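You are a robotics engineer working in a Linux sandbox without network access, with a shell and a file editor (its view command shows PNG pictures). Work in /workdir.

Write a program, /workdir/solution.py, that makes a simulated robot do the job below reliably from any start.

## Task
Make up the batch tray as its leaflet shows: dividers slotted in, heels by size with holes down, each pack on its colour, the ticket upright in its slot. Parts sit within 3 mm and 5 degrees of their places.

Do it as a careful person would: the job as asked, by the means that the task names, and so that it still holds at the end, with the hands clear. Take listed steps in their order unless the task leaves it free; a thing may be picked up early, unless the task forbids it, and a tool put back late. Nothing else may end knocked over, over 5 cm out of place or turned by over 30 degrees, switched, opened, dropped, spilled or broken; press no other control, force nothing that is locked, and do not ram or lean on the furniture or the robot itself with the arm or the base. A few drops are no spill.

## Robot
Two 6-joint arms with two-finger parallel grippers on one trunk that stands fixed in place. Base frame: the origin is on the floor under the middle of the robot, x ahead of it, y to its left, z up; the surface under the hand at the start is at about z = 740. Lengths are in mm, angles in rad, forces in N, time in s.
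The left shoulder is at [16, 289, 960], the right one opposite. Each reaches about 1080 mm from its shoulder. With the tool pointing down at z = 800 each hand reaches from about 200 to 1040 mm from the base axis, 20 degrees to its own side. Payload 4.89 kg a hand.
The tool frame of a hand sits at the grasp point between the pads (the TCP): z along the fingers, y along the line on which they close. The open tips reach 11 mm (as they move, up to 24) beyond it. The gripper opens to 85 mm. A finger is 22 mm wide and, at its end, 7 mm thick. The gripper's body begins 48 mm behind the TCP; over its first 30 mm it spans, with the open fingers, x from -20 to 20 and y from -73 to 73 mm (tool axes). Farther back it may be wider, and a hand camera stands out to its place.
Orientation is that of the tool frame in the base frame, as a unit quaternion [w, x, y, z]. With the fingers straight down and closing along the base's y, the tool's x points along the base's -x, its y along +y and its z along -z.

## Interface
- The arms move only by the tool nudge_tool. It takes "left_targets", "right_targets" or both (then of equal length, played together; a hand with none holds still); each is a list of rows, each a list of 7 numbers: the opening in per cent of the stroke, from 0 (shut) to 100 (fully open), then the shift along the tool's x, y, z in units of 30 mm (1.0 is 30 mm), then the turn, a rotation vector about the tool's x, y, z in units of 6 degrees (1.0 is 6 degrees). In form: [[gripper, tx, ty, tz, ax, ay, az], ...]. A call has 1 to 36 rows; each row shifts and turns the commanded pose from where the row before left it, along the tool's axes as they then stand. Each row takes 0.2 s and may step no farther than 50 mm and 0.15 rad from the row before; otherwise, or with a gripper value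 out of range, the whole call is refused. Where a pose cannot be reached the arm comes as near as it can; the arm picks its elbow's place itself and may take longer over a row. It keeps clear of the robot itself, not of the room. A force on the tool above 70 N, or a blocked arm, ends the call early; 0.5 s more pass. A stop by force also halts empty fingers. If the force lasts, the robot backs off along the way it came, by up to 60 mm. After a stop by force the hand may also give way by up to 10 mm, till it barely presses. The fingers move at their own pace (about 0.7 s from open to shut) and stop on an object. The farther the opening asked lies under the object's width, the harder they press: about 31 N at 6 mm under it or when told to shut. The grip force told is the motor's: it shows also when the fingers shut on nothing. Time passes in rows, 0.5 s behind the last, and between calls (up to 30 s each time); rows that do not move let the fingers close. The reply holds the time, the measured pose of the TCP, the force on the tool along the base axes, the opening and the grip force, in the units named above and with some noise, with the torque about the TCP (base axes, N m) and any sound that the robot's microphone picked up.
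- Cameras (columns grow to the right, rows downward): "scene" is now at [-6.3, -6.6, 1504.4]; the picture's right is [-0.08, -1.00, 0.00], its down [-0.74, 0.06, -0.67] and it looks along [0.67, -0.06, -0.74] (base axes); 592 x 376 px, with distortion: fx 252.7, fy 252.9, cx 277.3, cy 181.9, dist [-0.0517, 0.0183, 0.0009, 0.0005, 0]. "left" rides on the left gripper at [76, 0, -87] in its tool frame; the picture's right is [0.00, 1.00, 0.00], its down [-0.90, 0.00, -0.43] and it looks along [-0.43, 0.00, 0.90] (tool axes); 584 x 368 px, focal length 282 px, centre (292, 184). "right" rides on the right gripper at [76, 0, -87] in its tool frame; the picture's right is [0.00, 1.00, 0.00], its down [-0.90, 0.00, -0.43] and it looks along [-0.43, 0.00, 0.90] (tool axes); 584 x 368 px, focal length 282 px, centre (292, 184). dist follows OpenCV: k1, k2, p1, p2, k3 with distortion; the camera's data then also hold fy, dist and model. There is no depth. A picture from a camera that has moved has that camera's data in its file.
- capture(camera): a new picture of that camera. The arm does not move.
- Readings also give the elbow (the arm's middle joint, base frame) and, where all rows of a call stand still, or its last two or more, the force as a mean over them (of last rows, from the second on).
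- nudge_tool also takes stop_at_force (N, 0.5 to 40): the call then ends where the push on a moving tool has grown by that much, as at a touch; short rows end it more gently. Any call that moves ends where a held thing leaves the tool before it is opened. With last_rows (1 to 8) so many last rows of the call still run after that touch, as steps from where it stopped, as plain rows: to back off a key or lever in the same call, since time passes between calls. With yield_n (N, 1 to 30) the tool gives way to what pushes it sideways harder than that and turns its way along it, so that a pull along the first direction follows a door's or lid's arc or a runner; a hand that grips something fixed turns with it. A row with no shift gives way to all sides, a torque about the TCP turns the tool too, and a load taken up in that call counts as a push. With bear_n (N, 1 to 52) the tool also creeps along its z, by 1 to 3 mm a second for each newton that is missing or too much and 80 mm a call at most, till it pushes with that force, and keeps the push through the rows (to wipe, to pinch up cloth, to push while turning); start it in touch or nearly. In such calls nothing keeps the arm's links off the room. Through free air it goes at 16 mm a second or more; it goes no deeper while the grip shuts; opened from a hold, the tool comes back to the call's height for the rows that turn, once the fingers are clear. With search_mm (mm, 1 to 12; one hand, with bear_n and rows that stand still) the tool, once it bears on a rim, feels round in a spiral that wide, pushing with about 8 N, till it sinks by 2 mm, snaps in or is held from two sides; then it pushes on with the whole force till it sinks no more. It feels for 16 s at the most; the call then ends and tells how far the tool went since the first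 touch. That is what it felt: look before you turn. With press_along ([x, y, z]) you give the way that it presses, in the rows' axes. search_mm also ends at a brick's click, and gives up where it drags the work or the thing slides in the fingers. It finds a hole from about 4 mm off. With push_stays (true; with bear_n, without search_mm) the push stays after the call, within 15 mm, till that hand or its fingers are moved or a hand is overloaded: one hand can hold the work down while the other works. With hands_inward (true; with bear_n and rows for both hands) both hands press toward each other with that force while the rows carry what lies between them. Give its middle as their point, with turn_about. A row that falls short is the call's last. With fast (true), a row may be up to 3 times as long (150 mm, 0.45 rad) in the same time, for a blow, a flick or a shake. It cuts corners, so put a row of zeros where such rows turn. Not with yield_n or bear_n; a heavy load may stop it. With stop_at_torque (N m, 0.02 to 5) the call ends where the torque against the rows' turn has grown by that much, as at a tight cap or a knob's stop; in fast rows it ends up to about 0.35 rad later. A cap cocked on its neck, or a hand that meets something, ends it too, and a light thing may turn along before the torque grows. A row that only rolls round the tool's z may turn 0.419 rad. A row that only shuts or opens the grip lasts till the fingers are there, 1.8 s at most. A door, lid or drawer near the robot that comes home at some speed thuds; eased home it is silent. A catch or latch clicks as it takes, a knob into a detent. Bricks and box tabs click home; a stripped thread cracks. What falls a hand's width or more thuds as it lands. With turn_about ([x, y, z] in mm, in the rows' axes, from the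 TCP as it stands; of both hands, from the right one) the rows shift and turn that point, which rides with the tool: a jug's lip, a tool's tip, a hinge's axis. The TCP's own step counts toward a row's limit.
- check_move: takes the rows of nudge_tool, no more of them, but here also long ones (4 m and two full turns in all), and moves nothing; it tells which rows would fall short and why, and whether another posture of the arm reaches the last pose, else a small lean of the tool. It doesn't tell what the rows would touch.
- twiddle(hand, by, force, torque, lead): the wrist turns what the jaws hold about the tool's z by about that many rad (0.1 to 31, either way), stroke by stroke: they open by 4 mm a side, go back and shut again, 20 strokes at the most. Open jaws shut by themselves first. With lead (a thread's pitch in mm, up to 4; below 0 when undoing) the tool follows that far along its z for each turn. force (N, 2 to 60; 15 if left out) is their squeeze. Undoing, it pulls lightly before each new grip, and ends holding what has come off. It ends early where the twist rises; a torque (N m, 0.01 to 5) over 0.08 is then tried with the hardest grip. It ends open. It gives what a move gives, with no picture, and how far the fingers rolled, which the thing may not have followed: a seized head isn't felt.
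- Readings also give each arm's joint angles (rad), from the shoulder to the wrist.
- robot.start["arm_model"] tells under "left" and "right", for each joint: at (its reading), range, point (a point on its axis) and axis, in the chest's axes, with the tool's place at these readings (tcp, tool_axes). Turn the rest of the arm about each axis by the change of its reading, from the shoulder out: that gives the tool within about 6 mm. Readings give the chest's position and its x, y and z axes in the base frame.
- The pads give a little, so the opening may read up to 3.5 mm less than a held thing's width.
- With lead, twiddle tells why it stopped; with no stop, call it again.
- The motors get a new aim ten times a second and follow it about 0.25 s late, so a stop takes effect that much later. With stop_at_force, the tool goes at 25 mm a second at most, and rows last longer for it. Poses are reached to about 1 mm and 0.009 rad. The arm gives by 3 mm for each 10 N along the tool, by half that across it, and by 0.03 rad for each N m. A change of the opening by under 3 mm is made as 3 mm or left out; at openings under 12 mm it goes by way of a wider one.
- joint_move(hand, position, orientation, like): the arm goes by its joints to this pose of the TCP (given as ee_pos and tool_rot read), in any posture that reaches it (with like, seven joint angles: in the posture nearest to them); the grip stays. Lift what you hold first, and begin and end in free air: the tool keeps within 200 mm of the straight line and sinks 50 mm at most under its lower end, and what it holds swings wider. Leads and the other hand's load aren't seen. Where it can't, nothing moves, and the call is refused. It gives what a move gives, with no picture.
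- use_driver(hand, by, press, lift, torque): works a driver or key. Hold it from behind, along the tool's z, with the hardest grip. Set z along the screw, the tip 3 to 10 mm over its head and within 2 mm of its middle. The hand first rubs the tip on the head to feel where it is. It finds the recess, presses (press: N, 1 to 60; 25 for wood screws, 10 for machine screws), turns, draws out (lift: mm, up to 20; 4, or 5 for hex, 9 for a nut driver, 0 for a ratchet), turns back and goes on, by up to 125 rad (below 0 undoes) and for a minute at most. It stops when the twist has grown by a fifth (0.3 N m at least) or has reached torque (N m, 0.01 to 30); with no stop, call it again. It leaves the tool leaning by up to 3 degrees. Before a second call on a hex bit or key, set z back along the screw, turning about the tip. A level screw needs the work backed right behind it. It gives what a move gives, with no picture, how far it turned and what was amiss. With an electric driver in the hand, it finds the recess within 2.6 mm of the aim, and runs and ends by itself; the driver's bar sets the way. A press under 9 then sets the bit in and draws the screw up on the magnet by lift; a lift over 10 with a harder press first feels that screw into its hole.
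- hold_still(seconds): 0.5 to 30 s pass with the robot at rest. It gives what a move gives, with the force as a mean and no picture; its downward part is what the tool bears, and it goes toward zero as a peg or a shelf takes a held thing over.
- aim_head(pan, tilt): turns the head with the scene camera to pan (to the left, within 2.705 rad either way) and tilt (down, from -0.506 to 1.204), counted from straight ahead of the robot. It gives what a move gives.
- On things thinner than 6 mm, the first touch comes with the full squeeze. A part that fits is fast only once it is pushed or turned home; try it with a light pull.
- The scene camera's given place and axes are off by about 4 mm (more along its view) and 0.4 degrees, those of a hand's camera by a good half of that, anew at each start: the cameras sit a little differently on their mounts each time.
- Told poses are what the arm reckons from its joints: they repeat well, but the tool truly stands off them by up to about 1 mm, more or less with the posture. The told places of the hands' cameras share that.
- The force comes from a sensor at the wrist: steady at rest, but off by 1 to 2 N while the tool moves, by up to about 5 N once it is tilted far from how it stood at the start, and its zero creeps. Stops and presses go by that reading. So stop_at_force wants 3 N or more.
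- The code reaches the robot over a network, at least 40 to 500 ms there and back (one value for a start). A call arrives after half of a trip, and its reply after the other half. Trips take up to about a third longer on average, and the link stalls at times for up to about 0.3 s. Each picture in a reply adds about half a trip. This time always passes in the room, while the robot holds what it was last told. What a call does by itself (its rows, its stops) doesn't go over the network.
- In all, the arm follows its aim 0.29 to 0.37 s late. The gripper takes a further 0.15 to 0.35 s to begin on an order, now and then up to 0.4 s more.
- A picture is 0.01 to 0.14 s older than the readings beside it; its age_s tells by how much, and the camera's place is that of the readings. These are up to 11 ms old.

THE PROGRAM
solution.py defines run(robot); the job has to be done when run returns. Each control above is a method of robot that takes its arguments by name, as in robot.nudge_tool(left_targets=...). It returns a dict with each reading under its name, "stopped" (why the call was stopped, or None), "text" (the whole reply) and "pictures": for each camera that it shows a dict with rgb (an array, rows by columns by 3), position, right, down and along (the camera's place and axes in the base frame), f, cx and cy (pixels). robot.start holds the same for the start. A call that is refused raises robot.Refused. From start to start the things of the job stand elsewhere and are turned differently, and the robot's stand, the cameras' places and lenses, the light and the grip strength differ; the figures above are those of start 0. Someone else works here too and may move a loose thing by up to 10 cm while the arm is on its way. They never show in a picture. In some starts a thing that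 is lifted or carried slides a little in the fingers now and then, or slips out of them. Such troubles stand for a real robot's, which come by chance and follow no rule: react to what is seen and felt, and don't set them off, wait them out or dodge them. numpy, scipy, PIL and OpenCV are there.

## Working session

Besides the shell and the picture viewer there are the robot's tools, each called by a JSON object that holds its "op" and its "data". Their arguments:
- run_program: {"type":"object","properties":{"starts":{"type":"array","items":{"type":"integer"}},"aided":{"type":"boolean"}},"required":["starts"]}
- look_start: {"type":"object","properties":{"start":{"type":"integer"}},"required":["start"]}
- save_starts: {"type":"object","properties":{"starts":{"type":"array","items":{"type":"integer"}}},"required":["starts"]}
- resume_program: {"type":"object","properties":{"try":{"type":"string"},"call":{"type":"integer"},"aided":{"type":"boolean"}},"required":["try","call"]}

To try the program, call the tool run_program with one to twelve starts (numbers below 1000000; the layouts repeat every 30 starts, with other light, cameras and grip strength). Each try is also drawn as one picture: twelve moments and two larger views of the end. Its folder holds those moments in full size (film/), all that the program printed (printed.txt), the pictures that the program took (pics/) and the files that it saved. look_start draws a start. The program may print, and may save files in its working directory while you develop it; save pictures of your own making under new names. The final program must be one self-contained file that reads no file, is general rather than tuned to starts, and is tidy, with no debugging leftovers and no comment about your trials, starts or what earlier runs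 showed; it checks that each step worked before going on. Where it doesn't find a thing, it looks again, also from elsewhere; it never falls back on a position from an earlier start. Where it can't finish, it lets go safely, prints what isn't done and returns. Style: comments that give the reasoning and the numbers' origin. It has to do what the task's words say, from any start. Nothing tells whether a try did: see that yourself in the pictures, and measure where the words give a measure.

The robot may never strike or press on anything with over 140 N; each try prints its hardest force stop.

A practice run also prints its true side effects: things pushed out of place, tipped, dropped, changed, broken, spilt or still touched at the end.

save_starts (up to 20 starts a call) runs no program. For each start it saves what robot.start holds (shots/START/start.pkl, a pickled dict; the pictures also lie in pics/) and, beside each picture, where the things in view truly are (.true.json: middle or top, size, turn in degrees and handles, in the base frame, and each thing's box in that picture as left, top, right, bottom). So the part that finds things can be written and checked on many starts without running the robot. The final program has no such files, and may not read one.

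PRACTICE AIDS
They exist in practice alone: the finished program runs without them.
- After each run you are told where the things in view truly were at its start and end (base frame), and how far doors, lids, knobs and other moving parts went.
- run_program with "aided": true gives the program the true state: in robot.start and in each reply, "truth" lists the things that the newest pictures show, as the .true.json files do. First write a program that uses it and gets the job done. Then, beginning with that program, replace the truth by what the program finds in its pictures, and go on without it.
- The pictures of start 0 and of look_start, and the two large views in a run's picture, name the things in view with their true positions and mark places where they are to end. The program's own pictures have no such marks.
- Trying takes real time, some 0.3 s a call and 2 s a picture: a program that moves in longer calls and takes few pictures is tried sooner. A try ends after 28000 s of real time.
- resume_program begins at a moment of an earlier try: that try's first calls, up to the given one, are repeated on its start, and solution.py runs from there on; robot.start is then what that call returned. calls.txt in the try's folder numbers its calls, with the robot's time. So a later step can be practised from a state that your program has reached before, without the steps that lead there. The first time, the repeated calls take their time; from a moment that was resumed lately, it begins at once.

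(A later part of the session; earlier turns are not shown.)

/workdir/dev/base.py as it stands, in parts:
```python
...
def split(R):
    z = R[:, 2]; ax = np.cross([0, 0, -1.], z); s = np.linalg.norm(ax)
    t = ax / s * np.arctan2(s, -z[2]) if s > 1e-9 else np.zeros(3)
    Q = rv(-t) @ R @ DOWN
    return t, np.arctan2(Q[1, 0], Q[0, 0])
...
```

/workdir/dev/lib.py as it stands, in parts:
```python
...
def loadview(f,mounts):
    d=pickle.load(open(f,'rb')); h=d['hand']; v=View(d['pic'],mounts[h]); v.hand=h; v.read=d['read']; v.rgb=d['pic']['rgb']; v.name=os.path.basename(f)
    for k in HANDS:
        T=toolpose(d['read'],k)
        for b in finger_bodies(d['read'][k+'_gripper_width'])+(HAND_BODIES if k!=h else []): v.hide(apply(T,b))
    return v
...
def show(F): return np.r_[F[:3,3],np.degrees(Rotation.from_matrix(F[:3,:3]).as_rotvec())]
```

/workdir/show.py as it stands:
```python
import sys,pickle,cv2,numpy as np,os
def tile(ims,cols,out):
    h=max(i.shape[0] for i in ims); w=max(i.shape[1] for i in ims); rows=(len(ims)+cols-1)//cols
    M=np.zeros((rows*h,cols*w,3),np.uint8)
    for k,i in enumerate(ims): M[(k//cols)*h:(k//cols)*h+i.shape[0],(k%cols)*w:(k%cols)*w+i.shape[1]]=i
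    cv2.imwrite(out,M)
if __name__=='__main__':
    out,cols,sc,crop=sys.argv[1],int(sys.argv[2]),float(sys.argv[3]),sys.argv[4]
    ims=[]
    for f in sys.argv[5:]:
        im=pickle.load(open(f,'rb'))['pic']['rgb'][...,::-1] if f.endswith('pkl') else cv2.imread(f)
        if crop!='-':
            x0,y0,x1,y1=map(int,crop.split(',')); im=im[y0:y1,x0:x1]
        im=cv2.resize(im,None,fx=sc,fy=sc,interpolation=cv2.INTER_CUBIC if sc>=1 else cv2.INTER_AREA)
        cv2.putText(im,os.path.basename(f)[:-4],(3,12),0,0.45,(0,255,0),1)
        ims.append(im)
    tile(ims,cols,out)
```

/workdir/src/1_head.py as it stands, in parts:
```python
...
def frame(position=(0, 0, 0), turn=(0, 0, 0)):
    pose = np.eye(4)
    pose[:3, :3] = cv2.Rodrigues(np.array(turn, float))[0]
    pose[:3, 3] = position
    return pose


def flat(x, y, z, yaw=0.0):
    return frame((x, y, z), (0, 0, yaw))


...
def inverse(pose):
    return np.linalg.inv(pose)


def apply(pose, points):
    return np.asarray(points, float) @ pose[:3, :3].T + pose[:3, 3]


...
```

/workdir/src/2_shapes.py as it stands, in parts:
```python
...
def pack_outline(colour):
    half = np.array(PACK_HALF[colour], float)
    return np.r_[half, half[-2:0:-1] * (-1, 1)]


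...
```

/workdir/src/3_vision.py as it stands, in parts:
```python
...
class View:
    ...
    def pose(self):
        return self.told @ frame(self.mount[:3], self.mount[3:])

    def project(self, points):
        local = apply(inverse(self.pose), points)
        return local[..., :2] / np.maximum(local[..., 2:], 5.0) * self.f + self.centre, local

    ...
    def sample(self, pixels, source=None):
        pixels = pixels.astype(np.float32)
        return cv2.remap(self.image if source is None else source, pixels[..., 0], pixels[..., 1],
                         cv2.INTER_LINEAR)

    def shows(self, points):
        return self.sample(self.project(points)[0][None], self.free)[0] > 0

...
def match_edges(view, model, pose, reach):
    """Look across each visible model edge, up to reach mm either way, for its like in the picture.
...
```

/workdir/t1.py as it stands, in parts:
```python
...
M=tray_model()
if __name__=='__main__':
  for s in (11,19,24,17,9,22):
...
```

View /workdir/v/a.png

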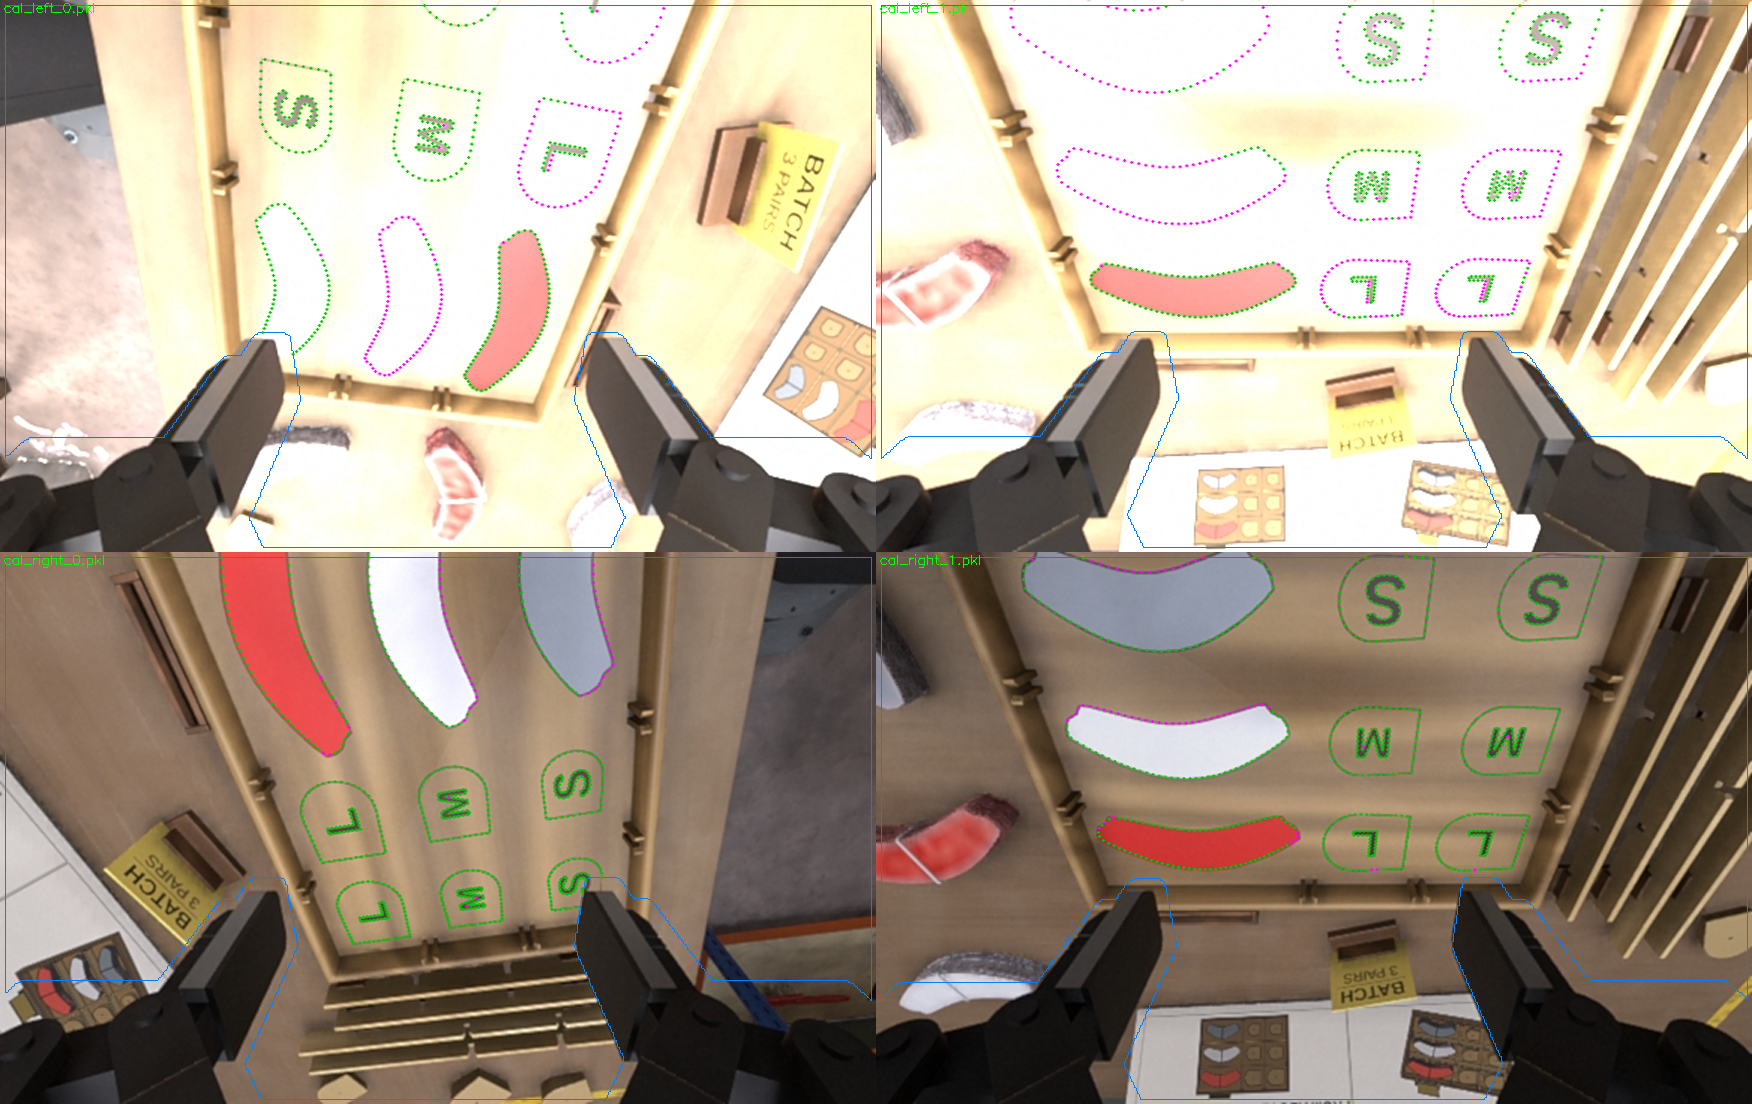

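```bash
cd /workdir && cat > t2.py <<'E'
exec(open('t1.py').read().split("if __name__")[0])
def ba(V,M,T,withf=True,perview=(.4,.4,.4,.0007,.0007,.0007),reaches=(8,5,3,2,1,1,1),zfree=0):
    n=len(V); base={h:np.zeros(6) for h in HANDS}; E=np.zeros((n,6)); df={h:0. for h in HANDS}; f0=[v.f for v in V]
    spread=np.r_[30,30,zfree,0,0,.5,MOUNT_SPREAD,MOUNT_SPREAD,3*withf,3*withf,np.tile(perview,n)]; x=np.zeros(len(spread))
    for reach in reaches:
        A=np.eye(len(x)); b=-x/np.where(spread>0,spread,np.inf); res=[]
        for i,v in enumerate(V):
            k=HANDS.index(v.hand); v.mount=x[6+6*k:12+6*k]+x[20+6*i:26+6*i]; v.f=f0[i]+x[18+k]
            m=match_edges(v,M,T,reach)
            if not m: continue
            found,clear,bp,bm,scale,keep=m
            w=clear/(1+(found/np.maximum(.6,.5*reach*scale))**2)**2/.25
            loc=v.project(apply(T,M.points[keep]))[1]
            J=np.zeros((len(found),len(x))); J[:,:6]=bp; J[:,6+6*k:12+6*k]=bm; J[:,20+6*i:26+6*i]=bm; J[:,18+k]=bm[:,2]*loc[:,2]/v.f
            J*=spread; A+=J.T@(J*w[:,None]); b+=J.T@(w*found); res.append((keep,found/scale,w))
        d=np.linalg.solve(A,b)*spread; x+=d; T=T@frame(d[:3],d[3:6])
    for v,f in zip(V,f0): v.ff=v.f; v.f=f
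    return T,x,res,np.sqrt(np.diag(np.linalg.inv(A)))*spread
if __name__=='__main__':
    for s in (0,11,19,24,17,9,22):
        mounts={h:np.zeros(6) for h in HANDS}
        V=[loadview(f,mounts) for f in sorted(glob.glob(f'runs/007_start{s}/*pkl' if s else 'runs/006_start0/tray*pkl'))]
        tr=[t for t in V[0].read['truth'] if 'tray' in t['name']][0]
        T0=flat(*tr['centre'][:2],BENCH,tr['yaw']*DEG)@frame((0,-7,0))
        for wf in (0,1):
            T,x,res,sd=ba(V,M,T0,wf)
            print(s,{v.hand:v.f for v in V},show(T)[[0,1,2,5]],x[6:9],x[9:12]/DEG,x[12:15],x[15:18]/DEG,x[18:20],'pv',x[20:].reshape(-1,6).std(0)/[1,1,1,DEG,DEG,DEG],'res',np.median(np.abs(np.concatenate([r[1] for r in res]))).round(2))
E
python3 t2.py
```

```text
0 {'left': 282.5, 'right': 282.5} [644.17 -48.58 740.   -90.59] [-1.17 -1.36 -2.01] [ 0.04 -0.08 -0.2 ] [ 0.3  -1.22  2.08] [-0.29 -0.24 -0.06] [0. 0.] pv [0.28 0.33 0.31 0.05 0.05 0.04] res 0.18
0 {'left': 282.5, 'right': 282.5} [644.18 -48.59 740.   -90.57] [-1.17 -1.11 -0.8 ] [ 0.1  -0.09 -0.22] [ 0.29 -1.05  2.84] [-0.26 -0.24 -0.08] [-1.41 -0.91] pv [0.28 0.34 0.29 0.05 0.05 0.04] res 0.18
11 {'left': 282.5, 'right': 282.5} [636.72  65.07 740.   -89.63] [-0.36  2.5   5.26] [0.07 0.43 0.08] [ 2.02 -0.12 -0.86] [ 0.02 -0.17 -0.01] [0. 0.] pv [0.19 0.21 0.24 0.03 0.03 0.02] res 0.25
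11 {'left': 282.5, 'right': 282.5} [636.76  65.08 740.   -89.68] [-0.11  2.2   3.75] [0.01 0.37 0.11] [2.16 0.03 0.05] [ 0.06 -0.22  0.02] [ 1.56 -0.96] pv [0.19 0.19 0.26 0.03 0.03 0.02] res 0.25
19 {'left': 282.5, 'right': 282.5} [ 770.23   46.39  740.   -100.09] [-0.01  2.31  2.47] [-0.06 -0.1   0.02] [-1.2  -1.98  0.39] [-0.06 -0.29 -0.24] [0. 0.] pv [0.29 0.32 0.23 0.03 0.02 0.05] res 0.19
19 {'left': 282.5, 'right': 282.5} [ 770.22   46.39  740.   -100.11] [0.01 2.29 2.4 ] [-0.07 -0.11  0.03] [-1.19 -1.78  1.32] [-0.02 -0.31 -0.22] [ 0.06 -0.99] pv [0.3  0.32 0.24 0.03 0.02 0.05] res 0.19
24 {'left': 282.5, 'right': 282.5} [767.19  49.16 740.    99.46] [-2.24  1.45 -5.21] [-0.04  0.07  0.17] [-2.   -2.41 -1.78] [-0.16 -0.06 -0.03] [0. 0.] pv [0.22 0.2  0.31 0.03 0.02 0.04] res 0.2
24 {'left': 282.5, 'right': 282.5} [767.18  49.17 740.    99.48] [-2.46  1.99 -2.38] [0.07 0.15 0.14] [-1.95 -2.26 -1.02] [-0.13 -0.07 -0.06] [-2.78 -0.78] pv [0.21 0.22 0.33 0.03 0.03 0.03] res 0.2
17 {'left': 282.5, 'right': 282.5} [673.49  70.64 740.     1.34] [1.45 1.34 0.22] [-0.4  -0.31 -0.11] [ 0.84 -0.11 -1.11] [0.19 0.11 0.13] [0. 0.] pv [0.3  0.22 0.24 0.03 0.04 0.02] res 0.23
17 {'left': 282.5, 'right': 282.5} [673.42  70.65 740.     1.33] [1.32 1.71 2.2 ] [-0.34 -0.27 -0.1 ] [1.07 0.18 0.71] [0.25 0.05 0.13] [-2.08 -1.96] pv [0.35 0.25 0.33 0.03 0.04 0.02] res 0.23
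9 {'left': 282.5, 'right': 282.5} [749.82  40.   740.   -90.  ] [ 1.75  1.58 -3.64] [ 0.03 -0.21 -0.12] [-0.59 -1.78 -5.95] [-0.04 -0.15 -0.29] [0. 0.] pv [0.18 0.32 0.32 0.02 0.03 0.06] res 0.22
9 {'left': 282.5, 'right': 282.5} [749.8   40.   740.   -90.03] [ 1.76  1.6  -3.55] [ 0.03 -0.22 -0.09] [-0.47 -1.48 -4.53] [ 0.02 -0.19 -0.27] [-0.07 -1.47] pv [0.21 0.32 0.33 0.03 0.03 0.05] res 0.22
22 {'left': 282.5, 'right': 282.5} [784.83  46.26 740.   -87.95] [1.54 1.24 0.24] [ 0.17 -0.37  0.23] [-0.85  0.93 -3.99] [ 0.22 -0.01 -0.21] [0. 0.] pv [0.25 0.4  0.29 0.04 0.04 0.03] res 0.22
22 {'left': 282.5, 'right': 282.5} [784.83  46.26 740.   -87.95] [1.53 1.28 0.43] [ 0.18 -0.37  0.23] [-0.82  0.98 -3.76] [ 0.23 -0.02 -0.21] [-0.19 -0.25] pv [0.26 0.41 0.31 0.04 0.04 0.03] res 0.22
```

```bash
cd /workdir && cat > t3.py <<'E'
exec(open('t2.py').read().split("if __name__")[0])
MOUNT_SPREAD[:3]=(1.7,1.7,3.5)
mounts={h:np.zeros(6) for h in HANDS}
V=[loadview(f,mounts) for f in sorted(glob.glob('runs/006_start0/tray*pkl'))]
T,x,res,sd=ba(V,M,flat(644.2,-48.6,740,-90.6*DEG),0)
pickle.dump((T,{'left':x[6:12],'right':x[12:18]}),open('runs/006_start0/cal.pickle','wb'))
S=np.zeros(len(M.points)); W=S+1e-9
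for keep,f,w in res: S[keep]+=f*w; W[keep]+=w
r=S/W
im=np.full((1040,1400,3),255,np.uint8)
for p,t,q in zip(M.points,M.tangents,r):
    a=np.array([700+4*p[0],520-4*p[1]]); n=np.array([-t[1],-t[0]]); cv2.circle(im,tuple(a.astype(int)),1,(0,0,0),-1); cv2.line(im,tuple(a.astype(int)),tuple((a+n*q*30).astype(int)),(0,0,255),1)
cv2.imwrite('v/a.png',im)
# wall profiles per view, at rim level
for name,P,N in (('+y',(-130,121),(0,1)),('-y',(60,-121),(0,-1)),('+x',(164,0),(1,0)),('-x',(-164,0),(-1,0))):
    print(name)
    for v in V[::4]:
        s=np.arange(-8,8.1,1); a=np.arange(-15,16,2)
        pts=np.array(P)+s[:,None,None]*np.array(N)+a[None,:,None]*np.array(N[::-1]); pts=apply(T,np.concatenate([pts,np.full(pts.shape[:2]+(1,),RIM)],-1))
        if not v.shows(pts.reshape(-1,3)).all(): continue
        e=apply(inverse(T),v.pose[:3,3]); ang=np.degrees(np.arctan2((e[:2]-P)@N,e[2]-RIM))
        print('  %4d'%ang,v.sample(v.project(pts)[0]).mean((1,2)).astype(int))
E
python3 t3.py
```

```text
Traceback (most recent call last):
  File "/workdir/t3.py", line 1, in <module>
    exec(open('t2.py').read().split("if __name__")[0])
    ~~~~^^^^^^^^^^^^^^^^^^^^^^^^^^^^^^^^^^^^^^^^^^^^^^
  File "<string>", line 1
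    exec(open('t1.py').read().split("
                                    ^
SyntaxError: unterminated string literal (detected at line 1)
```

View /workdir/v/a.png

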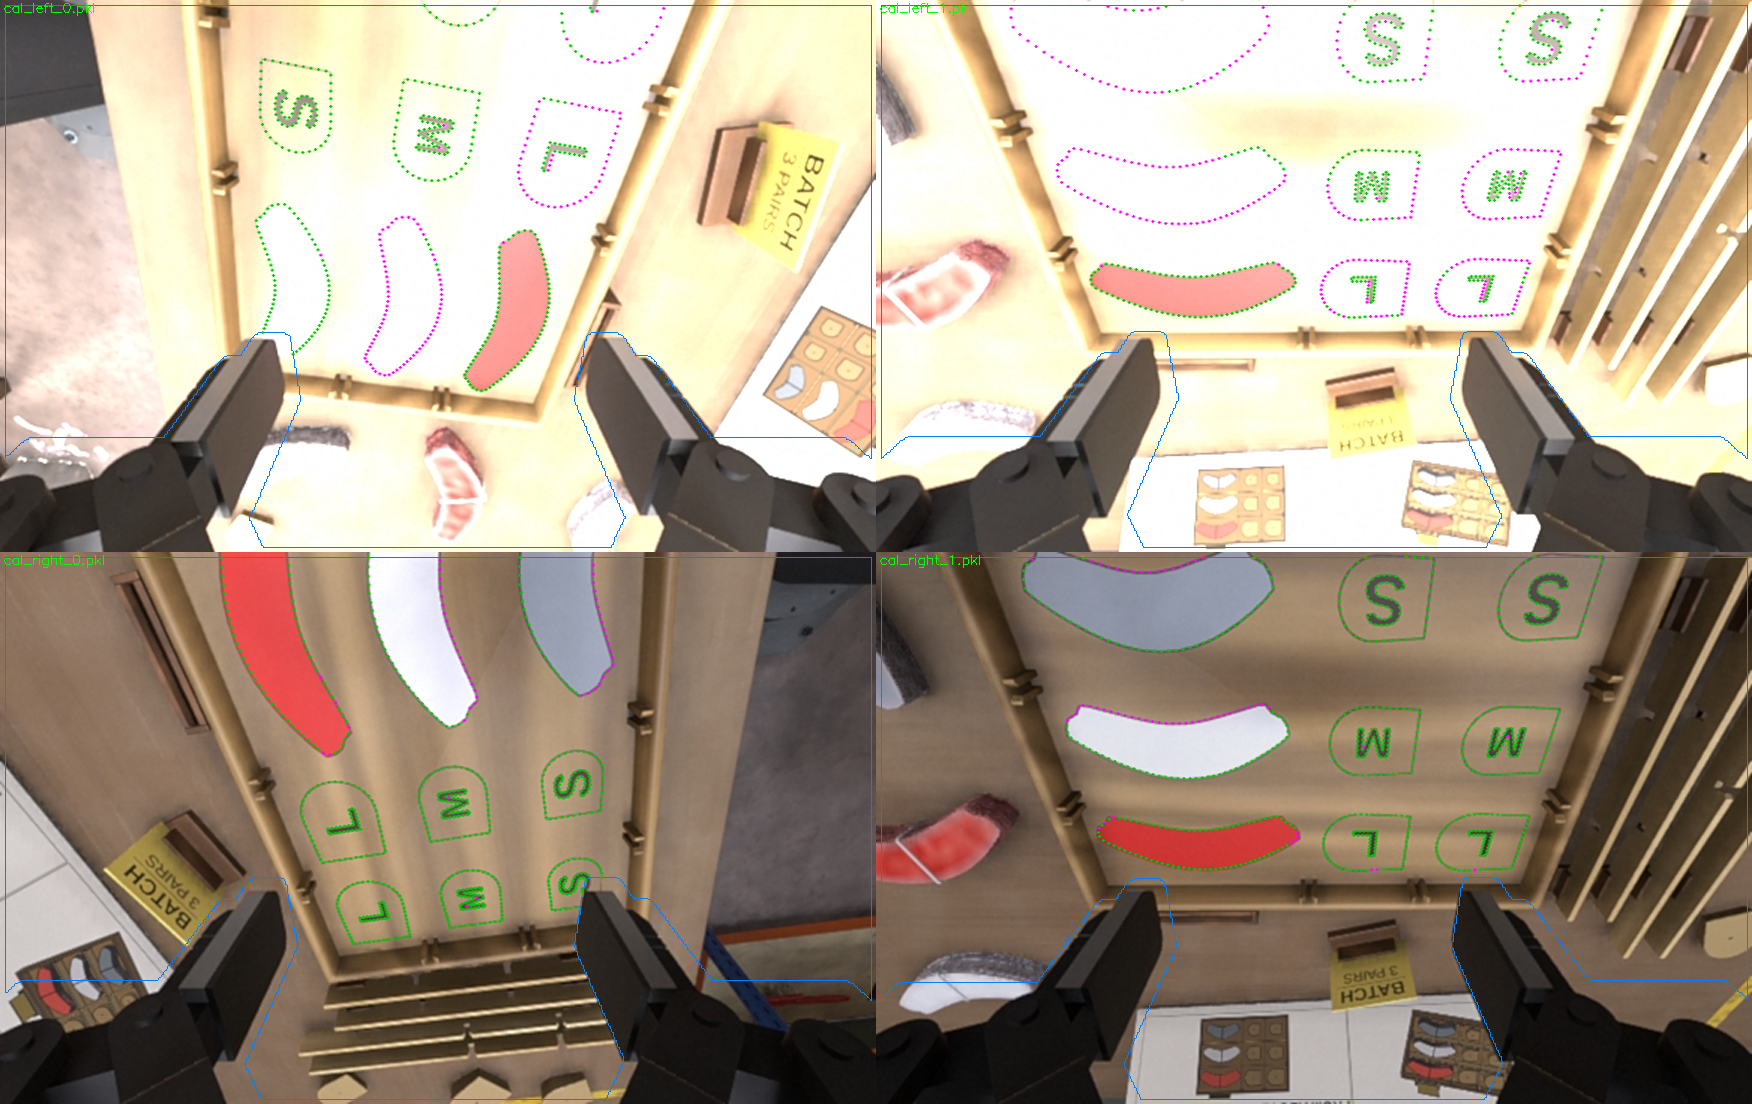

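```bash
cd /workdir && sed -i '1s/.*/from t2 import */' t3.py && sed -i '1s/.*/from t1 import */' t2.py && sed -i "s/^cv2.imwrite('v\/a.png',im)/cv2.imwrite('v\/a.png',cv2.resize(im,None,fx=.7,fy=.7,interpolation=cv2.INTER_AREA))/" t3.py && python3 t3.py
```

```text
+y
   -24 [ 67  74  84  97 113 129 144 151 144 133 120 102  91  90  92  93  94]
   -35 [ 77  84  93 105 122 139 152 151 140 130 114  97  94  94  95  95  96]
   -39 [ 75  79  83  95 110 127 138 133 121 114 102  94  95  96  96  97  99]
-y
   -27 [ 66  66  66  71  81  96 114 123 120 115 108 105 106 107 107 108 108]
   -35 [ 60  60  61  67  76  89 101 106 106 104 103 104 104 104 104 105 105]
   -35 [ 67  67  68  76  88 105 124 126 120 114 112 114 114 114 114 114 115]
   -21 [51 52 53 53 59 67 79 90 91 90 86 82 82 83 83 84 84]
+x
   -33 [ 74  77  80  84  94 110 132 151 154 144 132 122 117 118 118 118 118]
   -45 [ 63  66  70  78  91 106 118 124 123 118 112 108 107 107 108 108 108]
   -39 [ 61  63  65  69  77  87  99 108 112 111 107 100  95  94  94  94  94]
   -45 [ 53  55  58  63  72  85  99 109 113 110 105  98  93  93  93  94  94]
-x
   -33 [ 63  64  66  73  85 101 119 127 118 108  99  91  89  90  91  90  90]
   -33 [ 63  64  68  75  88 105 123 132 125 115 104  96  94  94  94  94  93]
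   -40 [ 64  66  71  80  93 105 114 117 115 112 100  91  91  91  90  90  90]
   -26 [ 58  60  65  72  85 101 121 134 128 120 106  99  99  99  98  98  98]
```

View /workdir/v/a.png

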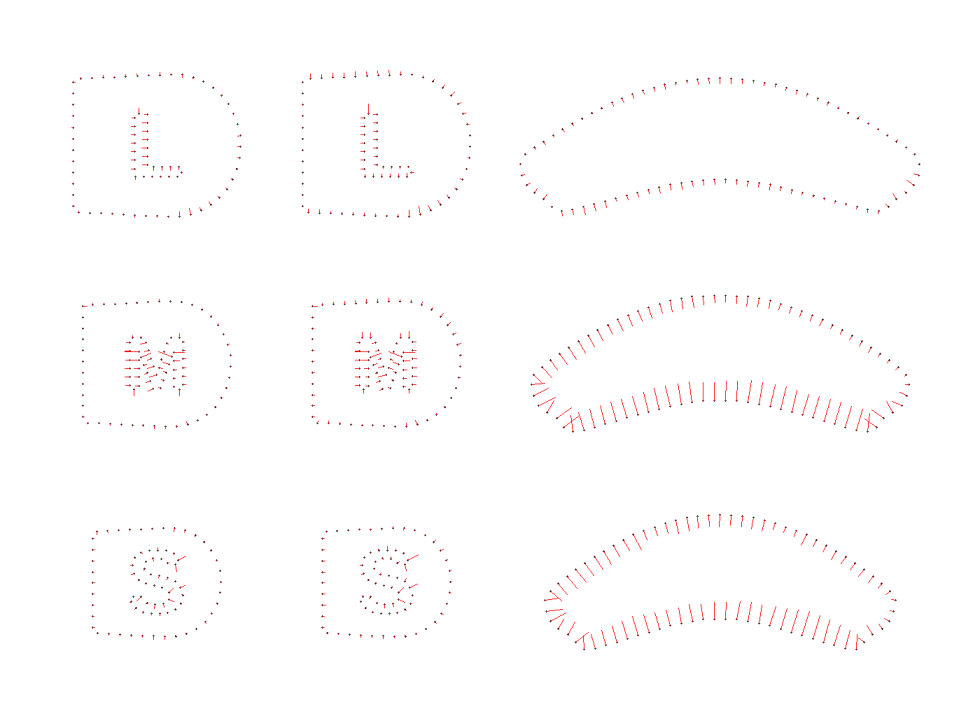

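```bash
cd /workdir && python3 show.py v/a.png 4 1.3 142,10,442,260 runs/006_start0/ticket_{0,1,2,3,4,5}.pkl runs/006_start0/rack_{1,2}.pkl runs/006_start0/pack_{red_0,red_1,grey_0,white_1}.pkl
```

```text
(no output)
```

View /workdir/v/a.png

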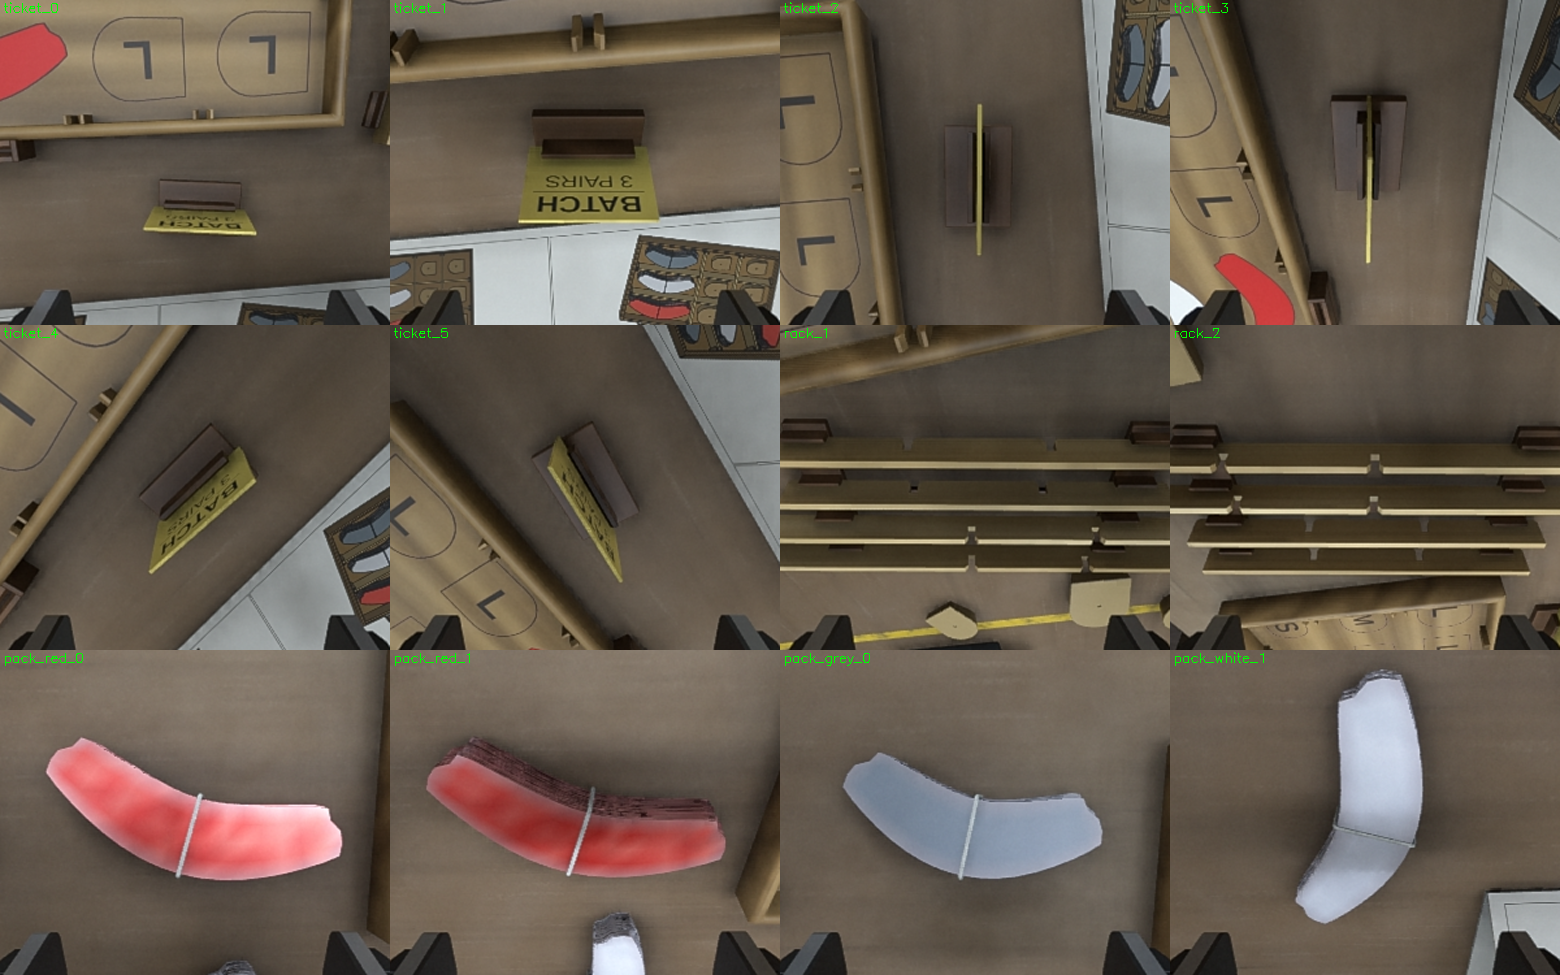

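```bash
cd /workdir && python3 - <<'E'
exec(open('dev/lib.py').read())
# shrink white/grey outlines by 0.6 and shift by +0.25
for c in ('white','grey'):
    P=pack_outline(c); e=np.roll(P,-1,0)-P; e/=np.linalg.norm(e,axis=1)[:,None]; n=np.c_[-e[:,1],e[:,0]]; m=n+np.roll(n,1,0); m/=(1+np.sum(n*np.roll(n,1,0),1))[:,None]
    Q=(P+0.6*m+(0,.2))[:len(PACK_HALF[c])]
    print(c,', '.join('(%g, %g)'%tuple(np.round(q,1)+0) for q in Q))
E
```

```text
white (0, -12.2), (6, -12.3), (15.4, -13.7), (27.8, -16.7), (49, -23), (53.3, -23.5), (54.8, -22.9), (58, -18.6), (64, -15.1), (66.3, -10.5), (67, -5), (62.9, -1.1), (55, 4.8), (45.3, 10.8), (36.3, 15.5), (28.1, 18.9), (19.1, 21.9), (9.4, 23.7), (0, 24.1)
grey (0, -12.2), (5.3, -12.3), (15.9, -14.1), (44.8, -22.8), (48.7, -23.1), (49.6, -22.5), (52.7, -18.6), (58.9, -15.3), (61.3, -11), (62.1, -5.5), (58.6, -1.6), (50.8, 4.6), (42.9, 10), (30.6, 16.8), (17.5, 21.4), (9.6, 23.1), (0, 23.7)
```

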